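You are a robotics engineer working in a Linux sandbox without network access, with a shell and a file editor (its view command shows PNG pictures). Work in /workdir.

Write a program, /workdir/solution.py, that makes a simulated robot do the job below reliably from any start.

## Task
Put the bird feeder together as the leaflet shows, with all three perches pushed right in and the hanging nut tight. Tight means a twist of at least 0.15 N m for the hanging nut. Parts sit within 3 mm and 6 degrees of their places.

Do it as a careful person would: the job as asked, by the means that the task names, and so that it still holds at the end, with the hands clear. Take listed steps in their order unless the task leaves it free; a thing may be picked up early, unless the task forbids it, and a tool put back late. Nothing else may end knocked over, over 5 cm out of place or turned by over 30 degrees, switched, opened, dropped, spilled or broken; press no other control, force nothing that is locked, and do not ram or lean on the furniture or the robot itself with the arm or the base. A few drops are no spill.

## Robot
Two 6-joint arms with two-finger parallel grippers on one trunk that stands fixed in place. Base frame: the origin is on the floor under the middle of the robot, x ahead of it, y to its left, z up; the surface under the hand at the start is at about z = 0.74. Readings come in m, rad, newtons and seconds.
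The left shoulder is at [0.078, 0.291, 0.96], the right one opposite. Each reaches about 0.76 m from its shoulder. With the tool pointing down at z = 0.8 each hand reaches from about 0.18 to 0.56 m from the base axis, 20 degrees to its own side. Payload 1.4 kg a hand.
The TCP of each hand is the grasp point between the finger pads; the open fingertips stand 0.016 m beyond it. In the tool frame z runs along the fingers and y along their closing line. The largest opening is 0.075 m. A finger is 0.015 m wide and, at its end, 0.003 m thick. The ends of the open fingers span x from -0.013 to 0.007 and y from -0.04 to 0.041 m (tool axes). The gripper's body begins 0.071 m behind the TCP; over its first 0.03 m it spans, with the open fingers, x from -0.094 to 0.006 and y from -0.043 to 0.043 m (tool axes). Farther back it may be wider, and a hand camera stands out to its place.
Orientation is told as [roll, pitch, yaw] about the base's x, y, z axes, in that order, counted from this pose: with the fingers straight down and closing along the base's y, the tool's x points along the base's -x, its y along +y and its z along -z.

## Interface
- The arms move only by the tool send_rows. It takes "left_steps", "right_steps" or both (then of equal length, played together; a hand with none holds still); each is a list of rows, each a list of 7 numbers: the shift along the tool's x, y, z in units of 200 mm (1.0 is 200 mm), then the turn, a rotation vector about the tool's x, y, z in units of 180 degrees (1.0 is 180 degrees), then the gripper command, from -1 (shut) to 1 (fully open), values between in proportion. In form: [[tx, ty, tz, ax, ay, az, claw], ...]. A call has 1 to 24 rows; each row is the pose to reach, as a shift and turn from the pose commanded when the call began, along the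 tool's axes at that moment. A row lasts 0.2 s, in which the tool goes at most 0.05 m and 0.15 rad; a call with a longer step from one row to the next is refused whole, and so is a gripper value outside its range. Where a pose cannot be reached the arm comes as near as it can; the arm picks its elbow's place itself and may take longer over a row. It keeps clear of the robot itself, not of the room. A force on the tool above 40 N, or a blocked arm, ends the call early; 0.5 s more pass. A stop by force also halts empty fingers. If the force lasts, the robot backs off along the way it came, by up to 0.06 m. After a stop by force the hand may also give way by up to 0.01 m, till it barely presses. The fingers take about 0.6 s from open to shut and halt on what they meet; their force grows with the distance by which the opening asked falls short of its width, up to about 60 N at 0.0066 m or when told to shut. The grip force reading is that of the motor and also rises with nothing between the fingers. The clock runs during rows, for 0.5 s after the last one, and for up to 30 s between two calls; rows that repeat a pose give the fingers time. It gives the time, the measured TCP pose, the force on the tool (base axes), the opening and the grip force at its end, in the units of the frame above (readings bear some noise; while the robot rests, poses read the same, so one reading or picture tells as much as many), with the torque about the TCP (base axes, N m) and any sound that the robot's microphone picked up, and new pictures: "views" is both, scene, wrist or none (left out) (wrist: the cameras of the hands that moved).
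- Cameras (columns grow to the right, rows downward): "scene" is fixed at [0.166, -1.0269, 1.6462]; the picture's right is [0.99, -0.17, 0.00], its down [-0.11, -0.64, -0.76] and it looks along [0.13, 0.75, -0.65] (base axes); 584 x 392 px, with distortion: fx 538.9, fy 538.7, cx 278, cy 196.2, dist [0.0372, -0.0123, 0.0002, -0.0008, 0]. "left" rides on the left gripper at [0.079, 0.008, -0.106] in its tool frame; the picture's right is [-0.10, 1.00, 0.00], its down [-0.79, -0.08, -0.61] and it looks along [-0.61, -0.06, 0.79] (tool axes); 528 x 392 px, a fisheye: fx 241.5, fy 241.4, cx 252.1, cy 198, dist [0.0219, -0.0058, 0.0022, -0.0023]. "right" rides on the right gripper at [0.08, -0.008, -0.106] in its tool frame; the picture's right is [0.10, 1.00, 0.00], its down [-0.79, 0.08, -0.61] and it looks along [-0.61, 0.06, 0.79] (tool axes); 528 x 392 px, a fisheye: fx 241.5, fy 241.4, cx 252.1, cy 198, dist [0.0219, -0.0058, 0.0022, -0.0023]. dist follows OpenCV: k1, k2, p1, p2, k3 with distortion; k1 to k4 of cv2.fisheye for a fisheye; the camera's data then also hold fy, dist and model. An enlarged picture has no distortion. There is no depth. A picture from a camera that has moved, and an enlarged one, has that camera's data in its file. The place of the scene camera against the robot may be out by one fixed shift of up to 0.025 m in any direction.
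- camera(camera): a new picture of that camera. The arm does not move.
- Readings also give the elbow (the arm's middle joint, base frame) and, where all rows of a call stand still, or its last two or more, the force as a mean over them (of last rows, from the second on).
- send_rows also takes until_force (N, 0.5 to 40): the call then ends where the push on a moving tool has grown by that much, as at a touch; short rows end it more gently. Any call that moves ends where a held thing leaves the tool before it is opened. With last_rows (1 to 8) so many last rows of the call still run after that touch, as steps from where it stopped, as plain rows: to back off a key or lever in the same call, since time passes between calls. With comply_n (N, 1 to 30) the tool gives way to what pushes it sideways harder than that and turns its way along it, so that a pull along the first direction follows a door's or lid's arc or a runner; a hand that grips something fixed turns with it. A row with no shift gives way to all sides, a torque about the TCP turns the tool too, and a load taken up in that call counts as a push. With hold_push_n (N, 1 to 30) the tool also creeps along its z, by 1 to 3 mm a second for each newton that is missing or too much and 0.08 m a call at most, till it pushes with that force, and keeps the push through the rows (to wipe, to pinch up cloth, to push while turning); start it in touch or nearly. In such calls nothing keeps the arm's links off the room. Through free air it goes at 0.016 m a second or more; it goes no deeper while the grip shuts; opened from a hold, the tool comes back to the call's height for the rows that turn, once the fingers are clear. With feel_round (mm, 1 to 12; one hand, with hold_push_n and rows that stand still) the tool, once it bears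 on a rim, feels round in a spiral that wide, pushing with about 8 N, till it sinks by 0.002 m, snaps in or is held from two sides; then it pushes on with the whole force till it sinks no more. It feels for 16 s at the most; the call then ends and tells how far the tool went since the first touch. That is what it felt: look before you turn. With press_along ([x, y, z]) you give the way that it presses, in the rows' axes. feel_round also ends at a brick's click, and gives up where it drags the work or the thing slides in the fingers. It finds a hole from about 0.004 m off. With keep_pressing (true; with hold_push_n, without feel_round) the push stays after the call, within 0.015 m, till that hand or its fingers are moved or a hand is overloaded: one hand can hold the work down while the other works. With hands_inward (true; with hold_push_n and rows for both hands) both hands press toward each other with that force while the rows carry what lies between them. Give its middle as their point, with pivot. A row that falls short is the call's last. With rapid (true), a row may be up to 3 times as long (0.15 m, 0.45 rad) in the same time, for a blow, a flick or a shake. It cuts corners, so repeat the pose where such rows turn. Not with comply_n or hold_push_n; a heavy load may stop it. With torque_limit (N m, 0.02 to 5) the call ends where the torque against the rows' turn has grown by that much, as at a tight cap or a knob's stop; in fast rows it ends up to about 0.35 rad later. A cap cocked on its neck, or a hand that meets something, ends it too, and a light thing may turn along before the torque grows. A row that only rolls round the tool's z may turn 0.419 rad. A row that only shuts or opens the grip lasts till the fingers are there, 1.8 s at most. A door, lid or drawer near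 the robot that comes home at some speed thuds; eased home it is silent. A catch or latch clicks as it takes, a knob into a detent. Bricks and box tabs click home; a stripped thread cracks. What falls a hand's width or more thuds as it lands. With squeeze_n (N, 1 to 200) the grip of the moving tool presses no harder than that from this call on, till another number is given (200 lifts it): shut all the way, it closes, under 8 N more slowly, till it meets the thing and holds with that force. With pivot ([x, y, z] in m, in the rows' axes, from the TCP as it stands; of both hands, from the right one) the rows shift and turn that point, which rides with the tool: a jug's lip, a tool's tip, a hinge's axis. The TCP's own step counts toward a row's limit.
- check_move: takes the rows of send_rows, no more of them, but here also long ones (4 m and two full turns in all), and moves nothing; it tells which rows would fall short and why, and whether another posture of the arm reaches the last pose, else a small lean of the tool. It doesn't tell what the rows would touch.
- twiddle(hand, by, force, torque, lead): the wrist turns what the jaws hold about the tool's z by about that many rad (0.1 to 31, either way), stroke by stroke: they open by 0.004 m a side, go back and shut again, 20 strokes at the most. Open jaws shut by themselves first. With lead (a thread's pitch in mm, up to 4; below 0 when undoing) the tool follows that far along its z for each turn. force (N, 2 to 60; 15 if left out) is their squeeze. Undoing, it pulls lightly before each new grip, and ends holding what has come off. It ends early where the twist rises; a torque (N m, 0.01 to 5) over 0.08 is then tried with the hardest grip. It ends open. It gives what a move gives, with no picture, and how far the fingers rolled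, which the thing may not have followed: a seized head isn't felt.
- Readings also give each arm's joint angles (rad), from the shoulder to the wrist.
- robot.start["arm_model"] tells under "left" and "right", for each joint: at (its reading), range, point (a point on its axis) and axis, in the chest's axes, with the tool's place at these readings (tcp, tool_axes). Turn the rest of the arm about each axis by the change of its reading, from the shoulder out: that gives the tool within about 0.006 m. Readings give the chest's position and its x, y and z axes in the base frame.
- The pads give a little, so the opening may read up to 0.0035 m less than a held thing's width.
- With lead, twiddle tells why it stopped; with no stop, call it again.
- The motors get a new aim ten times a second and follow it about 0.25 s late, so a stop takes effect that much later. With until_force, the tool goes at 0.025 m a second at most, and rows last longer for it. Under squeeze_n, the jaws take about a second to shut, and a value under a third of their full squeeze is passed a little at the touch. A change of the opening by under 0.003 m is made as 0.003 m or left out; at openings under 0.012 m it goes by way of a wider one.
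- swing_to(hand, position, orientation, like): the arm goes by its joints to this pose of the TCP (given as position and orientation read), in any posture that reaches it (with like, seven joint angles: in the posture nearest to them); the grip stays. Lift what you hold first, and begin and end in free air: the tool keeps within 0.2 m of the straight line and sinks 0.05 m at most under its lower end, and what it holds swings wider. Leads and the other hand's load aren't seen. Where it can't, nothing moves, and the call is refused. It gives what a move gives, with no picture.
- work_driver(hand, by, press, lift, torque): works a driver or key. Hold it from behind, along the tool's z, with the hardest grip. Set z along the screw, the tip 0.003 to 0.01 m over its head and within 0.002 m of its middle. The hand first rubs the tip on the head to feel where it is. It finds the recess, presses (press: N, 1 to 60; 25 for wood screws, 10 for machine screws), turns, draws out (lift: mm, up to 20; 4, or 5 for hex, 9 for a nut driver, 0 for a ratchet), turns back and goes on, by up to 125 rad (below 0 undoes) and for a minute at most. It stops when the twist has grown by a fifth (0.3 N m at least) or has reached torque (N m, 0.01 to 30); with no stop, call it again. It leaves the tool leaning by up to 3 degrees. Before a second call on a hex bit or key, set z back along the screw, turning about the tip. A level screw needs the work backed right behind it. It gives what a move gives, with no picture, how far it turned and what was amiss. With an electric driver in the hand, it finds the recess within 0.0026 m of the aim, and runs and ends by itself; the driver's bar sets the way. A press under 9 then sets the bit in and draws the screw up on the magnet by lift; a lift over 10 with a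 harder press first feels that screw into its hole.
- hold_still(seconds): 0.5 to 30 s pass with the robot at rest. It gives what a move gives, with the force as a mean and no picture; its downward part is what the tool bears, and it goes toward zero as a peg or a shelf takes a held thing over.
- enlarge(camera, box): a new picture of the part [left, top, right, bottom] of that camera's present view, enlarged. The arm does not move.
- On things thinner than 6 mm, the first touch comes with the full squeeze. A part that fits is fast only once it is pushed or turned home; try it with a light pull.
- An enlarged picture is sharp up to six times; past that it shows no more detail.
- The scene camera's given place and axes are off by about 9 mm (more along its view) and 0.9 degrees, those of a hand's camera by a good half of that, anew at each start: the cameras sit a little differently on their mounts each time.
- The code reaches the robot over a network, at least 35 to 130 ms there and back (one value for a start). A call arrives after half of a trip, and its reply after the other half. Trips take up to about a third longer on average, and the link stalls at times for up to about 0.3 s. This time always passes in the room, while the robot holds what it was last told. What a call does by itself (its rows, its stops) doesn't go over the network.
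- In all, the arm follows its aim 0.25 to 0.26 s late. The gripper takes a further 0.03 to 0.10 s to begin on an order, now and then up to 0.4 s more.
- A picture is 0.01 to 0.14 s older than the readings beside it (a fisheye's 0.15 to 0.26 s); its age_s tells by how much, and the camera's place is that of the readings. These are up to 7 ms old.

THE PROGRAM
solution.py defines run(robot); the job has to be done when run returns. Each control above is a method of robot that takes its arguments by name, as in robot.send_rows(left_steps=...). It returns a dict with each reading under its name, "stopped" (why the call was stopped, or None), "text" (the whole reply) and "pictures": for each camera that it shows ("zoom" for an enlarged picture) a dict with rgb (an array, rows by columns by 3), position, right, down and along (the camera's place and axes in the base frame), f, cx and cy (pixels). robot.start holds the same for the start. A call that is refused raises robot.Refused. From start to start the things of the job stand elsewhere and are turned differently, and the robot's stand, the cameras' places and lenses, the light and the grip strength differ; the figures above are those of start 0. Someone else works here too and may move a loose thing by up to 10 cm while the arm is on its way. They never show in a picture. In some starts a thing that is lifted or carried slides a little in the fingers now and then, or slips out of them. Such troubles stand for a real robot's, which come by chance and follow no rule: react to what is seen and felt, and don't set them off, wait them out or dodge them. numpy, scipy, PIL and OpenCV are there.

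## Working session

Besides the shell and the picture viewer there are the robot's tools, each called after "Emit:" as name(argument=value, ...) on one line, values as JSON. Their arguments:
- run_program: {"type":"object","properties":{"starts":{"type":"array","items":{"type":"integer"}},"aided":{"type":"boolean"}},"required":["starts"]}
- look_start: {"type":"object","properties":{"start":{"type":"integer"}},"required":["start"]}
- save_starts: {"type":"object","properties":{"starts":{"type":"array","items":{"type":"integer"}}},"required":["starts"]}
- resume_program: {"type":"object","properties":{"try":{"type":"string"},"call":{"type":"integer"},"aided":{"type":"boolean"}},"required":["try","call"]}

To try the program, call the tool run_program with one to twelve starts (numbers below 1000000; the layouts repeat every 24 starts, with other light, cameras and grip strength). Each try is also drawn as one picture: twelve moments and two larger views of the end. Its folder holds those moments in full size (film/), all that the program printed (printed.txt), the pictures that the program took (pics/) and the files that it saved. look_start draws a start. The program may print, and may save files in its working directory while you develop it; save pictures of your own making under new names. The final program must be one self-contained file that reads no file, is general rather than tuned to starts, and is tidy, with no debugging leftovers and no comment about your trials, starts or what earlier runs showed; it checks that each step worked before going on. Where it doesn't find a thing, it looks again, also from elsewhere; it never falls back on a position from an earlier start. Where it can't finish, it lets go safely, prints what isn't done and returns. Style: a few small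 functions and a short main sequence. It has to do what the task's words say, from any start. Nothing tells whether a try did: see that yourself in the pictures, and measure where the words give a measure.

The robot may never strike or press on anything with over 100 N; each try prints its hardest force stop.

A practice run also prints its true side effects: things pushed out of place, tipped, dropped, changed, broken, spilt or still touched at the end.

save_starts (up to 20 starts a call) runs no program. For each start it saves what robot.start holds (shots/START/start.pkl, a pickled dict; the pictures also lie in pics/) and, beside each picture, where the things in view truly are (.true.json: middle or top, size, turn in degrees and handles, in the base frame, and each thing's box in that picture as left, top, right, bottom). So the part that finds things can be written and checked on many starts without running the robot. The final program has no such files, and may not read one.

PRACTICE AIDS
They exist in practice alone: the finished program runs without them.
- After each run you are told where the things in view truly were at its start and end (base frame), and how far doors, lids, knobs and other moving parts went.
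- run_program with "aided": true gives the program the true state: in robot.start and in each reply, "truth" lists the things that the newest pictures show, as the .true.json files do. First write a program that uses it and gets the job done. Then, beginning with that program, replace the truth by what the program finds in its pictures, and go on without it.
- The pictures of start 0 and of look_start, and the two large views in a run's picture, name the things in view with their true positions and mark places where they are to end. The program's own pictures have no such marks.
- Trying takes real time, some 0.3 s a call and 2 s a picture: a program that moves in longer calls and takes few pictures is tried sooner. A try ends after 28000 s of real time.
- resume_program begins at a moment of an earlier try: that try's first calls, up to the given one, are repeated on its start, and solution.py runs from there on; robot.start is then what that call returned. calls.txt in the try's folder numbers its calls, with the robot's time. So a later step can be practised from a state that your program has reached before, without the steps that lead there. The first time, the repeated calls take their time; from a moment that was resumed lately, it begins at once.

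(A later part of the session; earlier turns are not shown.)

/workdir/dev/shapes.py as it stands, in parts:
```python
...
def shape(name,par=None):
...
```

Emit:
run_program(starts=[319,235,236,237,238,239,240,241,242,243,244,245])

```text
start 319: the program ran to its end; ended at 1172 s after 727 calls; force stops 0; side effects: none; picture: runs/105_start319/film.png
truly, at the start (base frame, m): feeder dish middle [0.468, -0.047, 0.84], turned 101.0 degrees; seed cone middle [0.43, 0.069, 0.762], turned -3.0 degrees; port collar middle [0.388, 0.165, 0.778], turned -107.0 degrees; perch middle [0.47, -0.25, 0.763], turned -90.0 degrees; perch middle [0.47, -0.31, 0.763], turned -90.0 degrees; perch middle [0.471, -0.37, 0.763], turned -90.0 degrees; seed tube middle [0.563, 0.142, 0.791], turned 158.0 degrees; feeder roof middle [0.633, -0.025, 0.765], turned -82.0 degrees; hanging nut middle [0.575, -0.397, 0.758], turned -134.0 degrees
truly, at the end (base frame, m): feeder dish middle [0.442, -0.146, 0.84], turned -108.0 degrees; seed cone middle [0.443, -0.146, 0.776], turned -20.0 degrees; port collar middle [0.449, -0.14, 0.792], turned 132.0 degrees; perch middle [0.492, -0.1, 0.785], turned 133.0 degrees; perch middle [0.458, -0.211, 0.785], turned 14.0 degrees; perch middle [0.379, -0.125, 0.785], turned -110.0 degrees; seed tube middle [0.443, -0.146, 0.855], turned 61.0 degrees; feeder roof middle [0.443, -0.146, 0.905], turned -20.0 degrees; hanging nut middle [0.442, -0.146, 0.943], turned 19.0 degrees; bird feeder parts board middle [0.538, -0.08, 0.751], turned -90.0 degrees

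start 235: the program ran to its end; ended at 1236 s after 726 calls; force stops 0; side effects: none; picture: runs/105_start235/film.png
truly, at the start (base frame, m): feeder dish middle [0.476, 0.033, 0.84], turned -80.0 degrees; seed cone middle [0.312, -0.048, 0.762], turned 103.0 degrees; port collar middle [0.355, 0.303, 0.778], turned -82.0 degrees; perch middle [0.371, -0.165, 0.763], turned -90.0 degrees; perch middle [0.371, -0.225, 0.763], turned -90.0 degrees; perch middle [0.371, -0.285, 0.763], turned -90.0 degrees; seed tube middle [0.335, 0.069, 0.791], turned -120.0 degrees; feeder roof middle [0.613, -0.301, 0.765], turned 150.0 degrees; hanging nut middle [0.445, -0.358, 0.758], turned -26.0 degrees; bird feeder parts board middle [0.44, 0.005, 0.751], turned -90.0 degrees
truly, at the end (base frame, m): feeder dish middle [0.424, 0.153, 0.84], turned -29.0 degrees; port collar middle [0.432, 0.153, 0.792], turned 90.0 degrees; perch middle [0.389, 0.211, 0.785], turned -148.0 degrees; perch middle [0.39, 0.095, 0.785], turned -31.0 degrees; perch middle [0.491, 0.154, 0.785], turned 90.0 degrees; seed tube middle [0.423, 0.153, 0.855], turned 1.0 degrees; feeder roof middle [0.424, 0.153, 0.905], turned -171.0 degrees; hanging nut middle [0.424, 0.153, 0.943], turned 27.0 degrees; bird feeder parts board middle [0.44, 0.005, 0.751], turned -90.0 degrees; sponge middle [0.585, -0.655, 0.896]; coffee bean beaker middle [0.44, -0.75, 0.92], turned 90.0 degrees
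trouble: a perch does not go right in

start 236: the program ran to its end; ended at 1458 s after 803 calls; force stops 0; side effects: none; picture: runs/105_start236/film.png
truly, at the start (base frame, m): feeder dish middle [0.263, 0.059, 0.84], turned -37.0 degrees; seed cone middle [0.444, 0.092, 0.762], turned -32.0 degrees; port collar middle [0.366, 0.42, 0.778], turned 50.0 degrees; perch middle [0.271, -0.115, 0.763], turned -90.0 degrees; perch middle [0.271, -0.175, 0.763], turned -90.0 degrees; perch middle [0.271, -0.235, 0.763], turned -90.0 degrees; seed tube middle [0.26, 0.306, 0.791], turned 95.0 degrees; feeder roof middle [0.399, -0.138, 0.765], turned 47.0 degrees; hanging nut middle [0.366, -0.338, 0.758], turned -61.0 degrees; bird feeder parts board middle [0.34, 0.055, 0.751], turned -90.0 degrees; bird feeder leaflet middle [0.672, 0.054, 0.873], turned -95.0 degrees
truly, at the end (base frame, m): feeder dish middle [0.281, 0.037, 0.84], turned 64.0 degrees; port collar middle [0.274, 0.032, 0.792], turned -56.0 degrees; perch middle [0.225, -0.001, 0.785], turned -60.0 degrees; perch middle [0.275, 0.104, 0.785], turned -171.0 degrees; perch middle [0.341, 0.007, 0.785], turned 89.0 degrees; seed tube middle [0.281, 0.037, 0.855], turned -177.0 degrees; feeder roof middle [0.28, 0.037, 0.905], turned 125.0 degrees; hanging nut middle [0.281, 0.037, 0.943], turned 22.0 degrees; sponge middle [0.485, -0.605, 0.896]; bird feeder parts board middle [0.34, 0.055, 0.751], turned -90.0 degrees; coffee bean beaker middle [0.34, -0.7, 0.92], turned 90.0 degrees
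trouble: the nut slipped out
trouble: the nut does not get tight

start 237: the program ran to its end; ended at 1193 s after 725 calls; force stops 0; side effects: none; picture: runs/105_start237/film.png
truly, at the start (base frame, m): feeder dish middle [0.409, 0.036, 0.84], turned 76.0 degrees; seed cone middle [0.376, 0.285, 0.762], turned 6.0 degrees; port collar middle [0.429, 0.387, 0.778], turned 83.0 degrees; perch middle [0.375, -0.118, 0.763], turned -89.0 degrees; perch middle [0.376, -0.178, 0.763], turned -89.0 degrees; perch middle [0.377, -0.238, 0.763], turned -89.0 degrees; seed tube middle [0.279, 0.285, 0.791], turned 148.0 degrees; feeder roof middle [0.615, -0.273, 0.765], turned 159.0 degrees; hanging nut middle [0.515, -0.335, 0.758], turned 106.0 degrees; bird feeder parts board middle [0.441, 0.053, 0.751], turned -89.0 degrees; coffee bean beaker middle [0.44, -0.7, 0.92], turned 90.0 degrees; sponge middle [0.585, -0.605, 0.896]
truly, at the end (base frame, m): feeder dish middle [0.416, 0.081, 0.84], turned -50.0 degrees; port collar middle [0.415, 0.09, 0.792], turned -170.0 degrees; perch middle [0.48, 0.058, 0.785], turned 68.0 degrees; perch middle [0.405, 0.148, 0.785], turned -171.0 degrees; perch middle [0.366, 0.038, 0.785], turned -48.0 degrees; seed tube middle [0.417, 0.082, 0.855], turned -11.0 degrees; feeder roof middle [0.417, 0.081, 0.905], turned -141.0 degrees; hanging nut middle [0.416, 0.081, 0.943], turned 110.0 degrees; bird feeder parts board middle [0.44, 0.053, 0.751], turned -89.0 degrees; coffee bean beaker middle [0.44, -0.7, 0.92], turned 90.0 degrees; sponge middle [0.585, -0.605, 0.896]
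trouble: the left arm was stopped: stopped in row 1 (left hand): the held thing left the tool; the commanded pose is now the measured one

start 238: the program ran to its end; ended at 1312 s after 754 calls; force stops 0; side effects: none; picture: runs/105_start238/film.png
truly, at the start (base frame, m): feeder dish middle [0.339, -0.063, 0.84], turned 82.0 degrees; seed cone middle [0.212, 0.014, 0.76], turned 100.0 degrees; port collar middle [0.496, 0.055, 0.778], turned 115.0 degrees; perch middle [0.321, -0.265, 0.763], turned -90.0 degrees; perch middle [0.321, -0.325, 0.763], turned -90.0 degrees; perch middle [0.321, -0.385, 0.763], turned -90.0 degrees; seed tube middle [0.468, 0.177, 0.791], turned 33.0 degrees; feeder roof middle [0.456, -0.315, 0.765], turned 41.0 degrees; hanging nut middle [0.381, -0.425, 0.758], turned -79.0 degrees; bird feeder parts board middle [0.39, -0.095, 0.751], turned -90.0 degrees; bird feeder leaflet middle [0.694, 0.003, 0.873], turned -87.0 degrees
truly, at the end (base frame, m): feeder dish middle [0.284, -0.006, 0.84], turned -59.0 degrees; port collar middle [0.276, -0.01, 0.792], turned -59.0 degrees; perch middle [0.283, 0.061, 0.785], turned -175.0 degrees; perch middle [0.226, -0.041, 0.785], turned -58.0 degrees; perch middle [0.342, -0.039, 0.785], turned 56.0 degrees; seed tube middle [0.284, -0.007, 0.855], turned -35.0 degrees; feeder roof middle [0.285, -0.007, 0.905], turned 52.0 degrees; hanging nut middle [0.284, -0.006, 0.943], turned 31.0 degrees; bird feeder parts board middle [0.39, -0.095, 0.751], turned -90.0 degrees
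trouble: the collar is not as it was

start 239: the program ran to its end; ended at 1261 s after 743 calls; force stops 0; side effects: none; picture: runs/105_start239/film.png
truly, at the start (base frame, m): feeder dish middle [0.499, -0.073, 0.84], turned 88.0 degrees; seed cone middle [0.388, 0.226, 0.762], turned 97.0 degrees; port collar middle [0.531, 0.145, 0.778], turned -156.0 degrees; perch middle [0.421, -0.215, 0.763], turned -90.0 degrees; perch middle [0.421, -0.275, 0.763], turned -90.0 degrees; perch middle [0.421, -0.335, 0.763], turned -90.0 degrees; seed tube middle [0.356, 0.112, 0.791], turned 63.0 degrees; feeder roof middle [0.59, -0.286, 0.765], turned 31.0 degrees; hanging nut middle [0.592, -0.423, 0.758], turned -65.0 degrees; bird feeder parts board middle [0.49, -0.045, 0.751], turned -90.0 degrees
truly, at the end (base frame, m): feeder dish middle [0.379, 0.103, 0.84], turned -46.0 degrees; port collar middle [0.377, 0.112, 0.792], turned -166.0 degrees; perch middle [0.363, 0.169, 0.785], turned -165.0 degrees; perch middle [0.443, 0.084, 0.785], turned 72.0 degrees; perch middle [0.331, 0.057, 0.785], turned -45.0 degrees; seed tube middle [0.38, 0.103, 0.855], turned 47.0 degrees; feeder roof middle [0.379, 0.103, 0.905], turned 55.0 degrees; hanging nut middle [0.379, 0.103, 0.943], turned 44.0 degrees; bird feeder parts board middle [0.49, -0.045, 0.751], turned -90.0 degrees
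trouble: the dish was moved during the survey

start 240: the program ran to its end; ended at 1232 s after 736 calls; force stops 0; side effects: none; picture: runs/105_start240/film.png
truly, at the start (base frame, m): feeder dish middle [0.334, 0.093, 0.84], turned 38.0 degrees; seed cone middle [0.229, -0.104, 0.762], turned -49.0 degrees; port collar middle [0.272, 0.285, 0.778], turned 141.0 degrees; perch middle [0.317, -0.204, 0.763], turned -89.0 degrees; perch middle [0.318, -0.264, 0.763], turned -89.0 degrees; perch middle [0.319, -0.324, 0.763], turned -89.0 degrees; seed tube middle [0.397, 0.308, 0.791], turned 46.0 degrees; feeder roof middle [0.456, -0.24, 0.765], turned -60.0 degrees; hanging nut middle [0.481, -0.41, 0.758], turned 156.0 degrees; bird feeder parts board middle [0.381, -0.033, 0.751], turned -89.0 degrees; bird feeder leaflet middle [0.717, 0.027, 0.873], turned -84.0 degrees
truly, at the end (base frame, m): feeder dish middle [0.384, -0.084, 0.84], turned 70.0 degrees; seed cone middle [0.384, -0.084, 0.776], turned 40.0 degrees; port collar middle [0.378, -0.089, 0.792], turned -50.0 degrees; perch middle [0.448, -0.107, 0.785], turned 66.0 degrees; perch middle [0.373, -0.018, 0.785], turned -166.0 degrees; perch middle [0.333, -0.127, 0.785], turned -49.0 degrees; seed tube middle [0.385, -0.084, 0.855], turned -52.0 degrees; feeder roof middle [0.384, -0.084, 0.905], turned -65.0 degrees; hanging nut middle [0.384, -0.084, 0.943], turned 55.0 degrees; bird feeder parts board middle [0.381, -0.033, 0.751], turned -89.0 degrees

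start 241: the program ran to its end; ended at 1268 s after 751 calls; force stops 0; side effects: none; picture: runs/105_start241/film.png
truly, at the start (base frame, m): feeder dish middle [0.445, 0.035, 0.84], turned 92.0 degrees; seed cone middle [0.521, 0.261, 0.762], turned 98.0 degrees; port collar middle [0.415, 0.224, 0.778], turned -116.0 degrees; perch middle [0.324, -0.116, 0.763], turned -90.0 degrees; perch middle [0.324, -0.176, 0.763], turned -90.0 degrees; perch middle [0.323, -0.236, 0.763], turned -90.0 degrees; seed tube middle [0.415, 0.416, 0.791], turned 126.0 degrees; feeder roof middle [0.243, 0.026, 0.765], turned -159.0 degrees; hanging nut middle [0.45, -0.235, 0.758], turned 139.0 degrees; bird feeder parts board middle [0.393, 0.053, 0.751], turned -90.0 degrees; bird feeder leaflet middle [0.703, 0.128, 0.873], turned -84.0 degrees
truly, at the end (base frame, m): feeder dish middle [0.443, 0.23, 0.84], turned -159.0 degrees; port collar middle [0.439, 0.238, 0.792], turned -159.0 degrees; perch middle [0.399, 0.178, 0.785], turned -43.0 degrees; perch middle [0.509, 0.22, 0.785], turned 80.0 degrees; perch middle [0.417, 0.292, 0.785], turned -155.0 degrees; seed tube middle [0.442, 0.23, 0.855], turned 125.0 degrees; feeder roof middle [0.442, 0.23, 0.905], turned -55.0 degrees; hanging nut middle [0.443, 0.23, 0.943], turned 41.0 degrees; sponge middle [0.535, -0.605, 0.896]; bird feeder parts board middle [0.393, 0.054, 0.751], turned -90.0 degrees; coffee bean beaker middle [0.39, -0.7, 0.92], turned 90.0 degrees
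trouble: the roof slipped out
trouble: the roof slipped out

start 242: the program ran to its end; ended at 1274 s after 762 calls; force stops 0; side effects: none; picture: runs/105_start242/film.png
truly, at the start (base frame, m): feeder dish middle [0.351, 0.061, 0.84], turned -124.0 degrees; seed cone middle [0.548, 0.143, 0.762], turned 55.0 degrees; port collar middle [0.549, 0.227, 0.778], turned 9.0 degrees; perch middle [0.366, -0.169, 0.763], turned -89.0 degrees; perch middle [0.368, -0.229, 0.763], turned -89.0 degrees; perch middle [0.369, -0.289, 0.763], turned -89.0 degrees; seed tube middle [0.302, 0.217, 0.791], turned -70.0 degrees; feeder roof middle [0.545, -0.155, 0.765], turned -75.0 degrees; hanging nut middle [0.406, -0.332, 0.758], turned -70.0 degrees; bird feeder parts board middle [0.431, 0.003, 0.751], turned -89.0 degrees
truly, at the end (base frame, m): feeder dish middle [0.425, 0.082, 0.84], turned -38.0 degrees; port collar middle [0.432, 0.081, 0.792], turned 82.0 degrees; perch middle [0.49, 0.073, 0.785], turned 82.0 degrees; perch middle [0.399, 0.145, 0.785], turned -161.0 degrees; perch middle [0.383, 0.029, 0.785], turned -36.0 degrees; seed tube middle [0.424, 0.082, 0.855], turned -156.0 degrees; feeder roof middle [0.425, 0.082, 0.905], turned -15.0 degrees; hanging nut middle [0.425, 0.082, 0.943], turned 17.0 degrees; bird feeder parts board middle [0.431, 0.003, 0.751], turned -89.0 degrees; sponge middle [0.585, -0.655, 0.896]; coffee bean beaker middle [0.44, -0.75, 0.92], turned 90.0 degrees
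trouble: the perch slipped out
trouble: the tube is not as it was
trouble: the tube slipped out

start 243: the program ran to its end; ended at 1193 s after 728 calls; force stops 0; side effects: none; picture: runs/105_start243/film.png
truly, at the start (base frame, m): feeder dish middle [0.39, -0.004, 0.84], turned 7.0 degrees; seed cone middle [0.362, 0.273, 0.762], turned -144.0 degrees; port collar middle [0.452, 0.471, 0.778], turned -168.0 degrees; perch middle [0.41, -0.11, 0.763], turned -91.0 degrees; perch middle [0.409, -0.17, 0.763], turned -91.0 degrees; perch middle [0.408, -0.23, 0.763], turned -91.0 degrees; seed tube middle [0.508, 0.332, 0.791], turned -131.0 degrees; feeder roof middle [0.574, -0.097, 0.765], turned 131.0 degrees; hanging nut middle [0.582, -0.3, 0.758], turned 124.0 degrees; bird feeder parts board middle [0.481, 0.059, 0.751], turned -91.0 degrees; coffee bean beaker middle [0.49, -0.7, 0.92], turned 90.0 degrees; sponge middle [0.635, -0.605, 0.896]
truly, at the end (base frame, m): feeder dish middle [0.387, 0.093, 0.84], turned -124.0 degrees; port collar middle [0.394, 0.098, 0.792], turned 116.0 degrees; perch middle [0.331, 0.131, 0.785], turned -125.0 degrees; perch middle [0.447, 0.123, 0.785], turned 112.0 degrees; perch middle [0.383, 0.027, 0.785], turned -3.0 degrees; seed tube middle [0.386, 0.094, 0.855], turned -101.0 degrees; feeder roof middle [0.386, 0.094, 0.905], turned 158.0 degrees; hanging nut middle [0.387, 0.093, 0.943], turned 158.0 degrees; bird feeder parts board middle [0.481, 0.059, 0.751], turned -91.0 degrees; coffee bean beaker middle [0.49, -0.7, 0.92], turned 90.0 degrees; sponge middle [0.635, -0.605, 0.896]

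start 244: the program ran to its end; ended at 1079 s after 644 calls; force stops 0; side effects: none; picture: runs/105_start244/film.png
truly, at the start (base frame, m): feeder dish middle [0.375, -0.027, 0.84], turned -86.0 degrees; seed cone middle [0.451, 0.106, 0.762], turned 5.0 degrees; port collar middle [0.463, 0.255, 0.778], turned 120.0 degrees; perch middle [0.321, -0.165, 0.763], turned -90.0 degrees; perch middle [0.321, -0.225, 0.763], turned -90.0 degrees; perch middle [0.321, -0.285, 0.763], turned -90.0 degrees; seed tube middle [0.225, 0.12, 0.791], turned -85.0 degrees; feeder roof middle [0.509, -0.179, 0.765], turned -97.0 degrees; hanging nut middle [0.391, -0.305, 0.758], turned -34.0 degrees; bird feeder parts board middle [0.39, 0.005, 0.751], turned -90.0 degrees; bird feeder leaflet middle [0.696, 0.06, 0.873], turned -88.0 degrees
truly, at the end (base frame, m): feeder dish middle [0.375, -0.025, 0.84], turned -86.0 degrees; seed cone middle [0.375, -0.025, 0.776], turned -33.0 degrees; port collar middle [0.366, -0.025, 0.792], turned -86.0 degrees; perch middle [0.404, 0.036, 0.785], turned 158.0 degrees; perch middle [0.413, -0.08, 0.785], turned 30.0 degrees; perch middle [0.308, -0.03, 0.785], turned -84.0 degrees; seed tube middle [0.374, -0.025, 0.855], turned -62.0 degrees; feeder roof middle [0.374, -0.025, 0.905], turned -138.0 degrees; hanging nut middle [0.375, -0.025, 0.943], turned 34.0 degrees; sponge middle [0.535, -0.655, 0.896]; bird feeder parts board middle [0.39, 0.005, 0.751], turned -90.0 degrees; coffee bean beaker middle [0.39, -0.75, 0.92], turned 90.0 degrees
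trouble: the roof is not as it was

start 245: the program ran to its end; ended at 1358 s after 807 calls; force stops 0; side effects: none; picture: runs/105_start245/film.png
truly, at the start (base frame, m): feeder dish middle [0.429, 0.022, 0.84], turned -77.0 degrees; seed cone middle [0.539, 0.238, 0.762], turned 87.0 degrees; port collar middle [0.327, 0.385, 0.778], turned -99.0 degrees; perch middle [0.318, -0.155, 0.763], turned -90.0 degrees; perch middle [0.318, -0.215, 0.763], turned -90.0 degrees; perch middle [0.317, -0.275, 0.763], turned -90.0 degrees; seed tube middle [0.266, 0.276, 0.791], turned 69.0 degrees; feeder roof middle [0.439, -0.198, 0.765], turned 99.0 degrees; hanging nut middle [0.402, -0.324, 0.758], turned -17.0 degrees; bird feeder parts board middle [0.388, 0.014, 0.751], turned -90.0 degrees; bird feeder leaflet middle [0.722, 0.041, 0.873], turned -96.0 degrees
truly, at the end (base frame, m): feeder dish middle [0.437, 0.18, 0.84], turned -174.0 degrees; port collar middle [0.431, 0.175, 0.792], turned -54.0 degrees; perch middle [0.383, 0.14, 0.785], turned -55.0 degrees; perch middle [0.499, 0.153, 0.785], turned 65.0 degrees; perch middle [0.432, 0.247, 0.785], turned -174.0 degrees; seed tube middle [0.437, 0.179, 0.855], turned 45.0 degrees; feeder roof middle [0.438, 0.179, 0.905], turned 55.0 degrees; hanging nut middle [0.437, 0.18, 0.943], turned -54.0 degrees; sponge middle [0.535, -0.655, 0.896]; bird feeder parts board middle [0.388, 0.014, 0.751], turned -90.0 degrees; coffee bean beaker middle [0.39, -0.75, 0.92], turned 90.0 degrees
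trouble: the left arm was stopped: stopped in row 1 (left hand): the held thing left the tool; the commanded pose is now the measured one
trouble: the left arm was stopped: stopped in row 1 (left hand): the held thing left the tool; the commanded pose is now the measured one
```

```bash
cd /workdir; cmp solution.py keep/v4.py && echo solution_is_v4; for d in runs/105_*; do echo "== $d: $(tr '\n' '|' < $d/printed.txt | cut -c1-300)"; done; ls runs/105_start236 runs/105_start236/film | head -40; tail -3 runs/105_start236/calls.txt
```

```text
solution_is_v4
== runs/105_start235: trouble: a perch does not go right in|
== runs/105_start236: trouble: the nut slipped out|trouble: the nut does not get tight|
== runs/105_start237: trouble: the left arm was stopped: stopped in row 1 (left hand): the held thing left the tool; the commanded pose is now the measured one|
== runs/105_start238: trouble: the collar is not as it was|
== runs/105_start239: trouble: the dish was moved during the survey|
== runs/105_start240: 
== runs/105_start241: trouble: the roof slipped out|trouble: the roof slipped out|
== runs/105_start242: trouble: the perch slipped out|trouble: the tube is not as it was|trouble: the tube slipped out|
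== runs/105_start243: 
== runs/105_start244: trouble: the roof is not as it was|
== runs/105_start245: trouble: the left arm was stopped: stopped in row 1 (left hand): the held thing left the tool; the commanded pose is now the measured one|trouble: the left arm was stopped: stopped in row 1 (left hand): the held thing left the tool; the commanded pose is now the measured one|
== runs/105_start319: 
runs/105_start236:
calls.txt
film
film.png
pics
printed.txt
solution.py

runs/105_start236/film:
00_0s.png
01_41s.png
02_92s.png
03_137s.png
04_193s.png
05_270s.png
06_509s.png
07_718s.png
08_901s.png
09_1055s.png
10_1303s.png
11_1458s.png
801 1453.1 s enlarge
802 1453.7 s enlarge
803 1458.3 s send_rows
```

View /workdir/runs/105_start236/film.png

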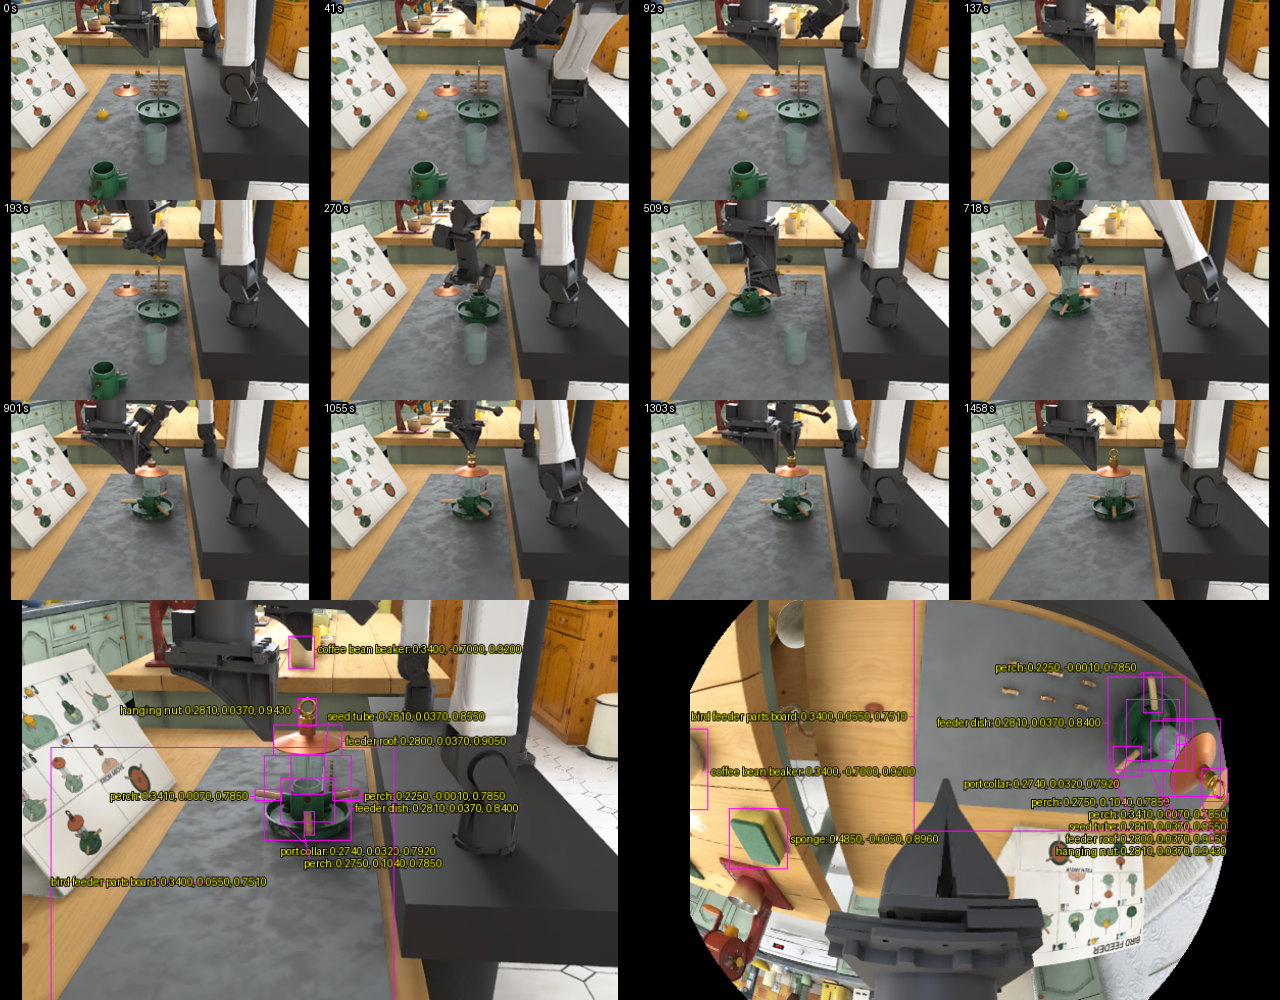

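```bash
cd /workdir; python3 - <<'E'
import numpy as np
# true end places as printed by run 105: dish x,y,yaw | perches | tube, roof, nut
R={319:((.442,-.146,-108),[(.492,-.1),(.458,-.211),(.379,-.125)],[(.443,-.146),(.443,-.146),(.442,-.146)]),
235:((.424,.153,-29),[(.389,.211),(.39,.095),(.491,.154)],[(.423,.153),(.424,.153),(.424,.153)]),
236:((.281,.037,64),[(.225,-.001),(.275,.104),(.341,.007)],[(.281,.037),(.28,.037),(.281,.037)]),
237:((.416,.081,-50),[(.48,.058),(.405,.148),(.366,.038)],[(.417,.082),(.417,.081),(.416,.081)]),
238:((.284,-.006,-59),[(.283,.061),(.226,-.041),(.342,-.039)],[(.284,-.007),(.285,-.007),(.284,-.006)]),
239:((.379,.103,-46),[(.363,.169),(.443,.084),(.331,.057)],[(.38,.103),(.379,.103),(.379,.103)]),
240:((.384,-.084,70),[(.448,-.107),(.373,-.018),(.333,-.127)],[(.385,-.084),(.384,-.084),(.384,-.084)]),
241:((.443,.23,-159),[(.399,.178),(.509,.22),(.417,.292)],[(.442,.23),(.442,.23),(.443,.23)]),
242:((.425,.082,-38),[(.49,.073),(.399,.145),(.383,.029)],[(.424,.082),(.425,.082),(.425,.082)]),
243:((.387,.093,-124),[(.331,.131),(.447,.123),(.383,.027)],[(.386,.094),(.386,.094),(.387,.093)]),
244:((.375,-.025,-86),[(.404,.036),(.413,-.08),(.308,-.03)],[(.374,-.025),(.374,-.025),(.375,-.025)]),
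245:((.437,.18,-174),[(.383,.14),(.499,.153),(.432,.247)],[(.437,.179),(.438,.179),(.437,.18)])}
for s,(d,P,S) in R.items():
    v=np.array(P)-d[:2]; r=1e3*np.hypot(*v.T); b=(np.degrees(np.arctan2(v[:,1],v[:,0]))+90-d[2]+60)%120-60
    print(s,'perch radius mm',r.round(1),'bearing off deg',b.round(1),'stack off mm',(1e3*np.hypot(*(np.array(S)-d[:2]).T)).round(1))
E
head -3 runs/105_start237/calls.txt; grep -n -v "send_rows$\|enlarge$\|camera$" runs/105_start237/calls.txt runs/105_start245/calls.txt | head; grep -h -B6 -A3 "was stopped: stopped in row . (.* hand): the held" runs/09[3-9]*/log.txt runs/10[23]*/log.txt | grep -v "ERR rel" | cut -c1-200 | head -60
```

```text
319 perch radius mm [67.9 66.9 66.4] bearing off deg [ 0.6  1.8 -0.4] stack off mm [1. 1. 0.]
235 perch radius mm [67.7 67.2 67. ] bearing off deg [ 0.1 -1.4 -0.1] stack off mm [1. 0. 0.]
236 perch radius mm [67.7 67.3 67.1] bearing off deg [ 0.2  1.1 -0.6] stack off mm [0. 1. 0.]
237 perch radius mm [68.  67.9 65.9] bearing off deg [ 0.2 -0.7  0.7] stack off mm [1.4 1.  0. ]
238 perch radius mm [67.  67.7 66.7] bearing off deg [-0.1  0.1 -0.6] stack off mm [1.  1.4 0. ]
239 perch radius mm [67.9 66.8 66.5] bearing off deg [-0.4 -0.5 -0.2] stack off mm [1. 0. 0.]
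240 perch radius mm [68.  66.9 66.7] bearing off deg [ 0.2 -0.5  0.1] stack off mm [1. 0. 0.]
241 perch radius mm [68.1 66.8 67.2] bearing off deg [-1.2  0.4  1.8] stack off mm [1. 1. 0.]
242 perch radius mm [65.6 68.2 67.6] bearing off deg [ 0.1  0.4 -0.4] stack off mm [1. 0. 0.]
243 perch radius mm [67.7 67.1 66.1] bearing off deg [-0.2  0.6  0.5] stack off mm [1.4 1.4 0. ]
244 perch radius mm [67.5 66.9 67.2] bearing off deg [0.6 0.6 0.3] stack off mm [1. 1. 0.]
245 perch radius mm [67.2 67.6 67.2] bearing off deg [ 0.5  0.5 -1.7] stack off mm [1.  1.4 0. ]
1 2.6 s send_rows
2 2.7 s enlarge
3 7.5 s send_rows
 744 1256.0   reply send_rows stopped in row 11 (left hand): the torque grew by the amount asked; the commanded pose is now the measured one ['stopped in row 11 (left hand): the torque grew by the amo
 744 1256.0    force l [-0.1, 0.4, 0.3] [-0.13, -0.24, 0.01]
 746 1257.4 see L perch ok agree 0.99 chi 0.2 size 35 [ 0.4 -0.5 -0.3 -0.   0.  -1.1] 0.1s
 746 1257.4    dragged 1.0  1.2s
 748 1258.7 see L roof ok agree 0.88 chi 2.1 size 200 [-0.7  0.9  0.  -0.1 -0.1 -0.6] 0.2s
 750 1261.6   reply send_rows stopped in row 1 (left hand): the held thing left the tool; the commanded pose is now the measured one ['stopped in row 1 (left hand): the held thing left the tool; the c
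 750 1261.6 !! trouble: the left arm was stopped: stopped in row 1 (left hand): the held thing left the tool; the commanded pose is now the measured one
 750 1261.6    at [('attempt', 2149), ('do_step', 2140), ('tighten', 2099), ('<genexpr>', 2099), ('stroke', 2076), ('grip', 925), ('send', 839)]
 755 1268.7 see L dish ok agree 0.87 chi 4.6 size 200 [-2.8  2.5 -0.1  0.2  0.2 -0.1] 0.3s
 755 1268.7 > sweep []
```

```bash
cd /workdir; python3 - <<'E'
import cv2,glob,numpy as np
ims=[]
for d in sorted(glob.glob('runs/105_*')):
    im=cv2.imread(sorted(glob.glob(d+'/film/*.png'))[-1]); im=cv2.resize(im,(480,int(480*im.shape[0]/im.shape[1])),interpolation=cv2.INTER_AREA)
    cv2.putText(im,d[-3:],(5,25),0,.9,(0,255,255),2); ims.append(im)
h=min(i.shape[0] for i in ims)
cv2.imwrite('pics/ends105.png',np.vstack([np.hstack([i[:h] for i in ims[k:k+4]]) for k in (0,4,8)]))
E
```

```text
(no output)
```

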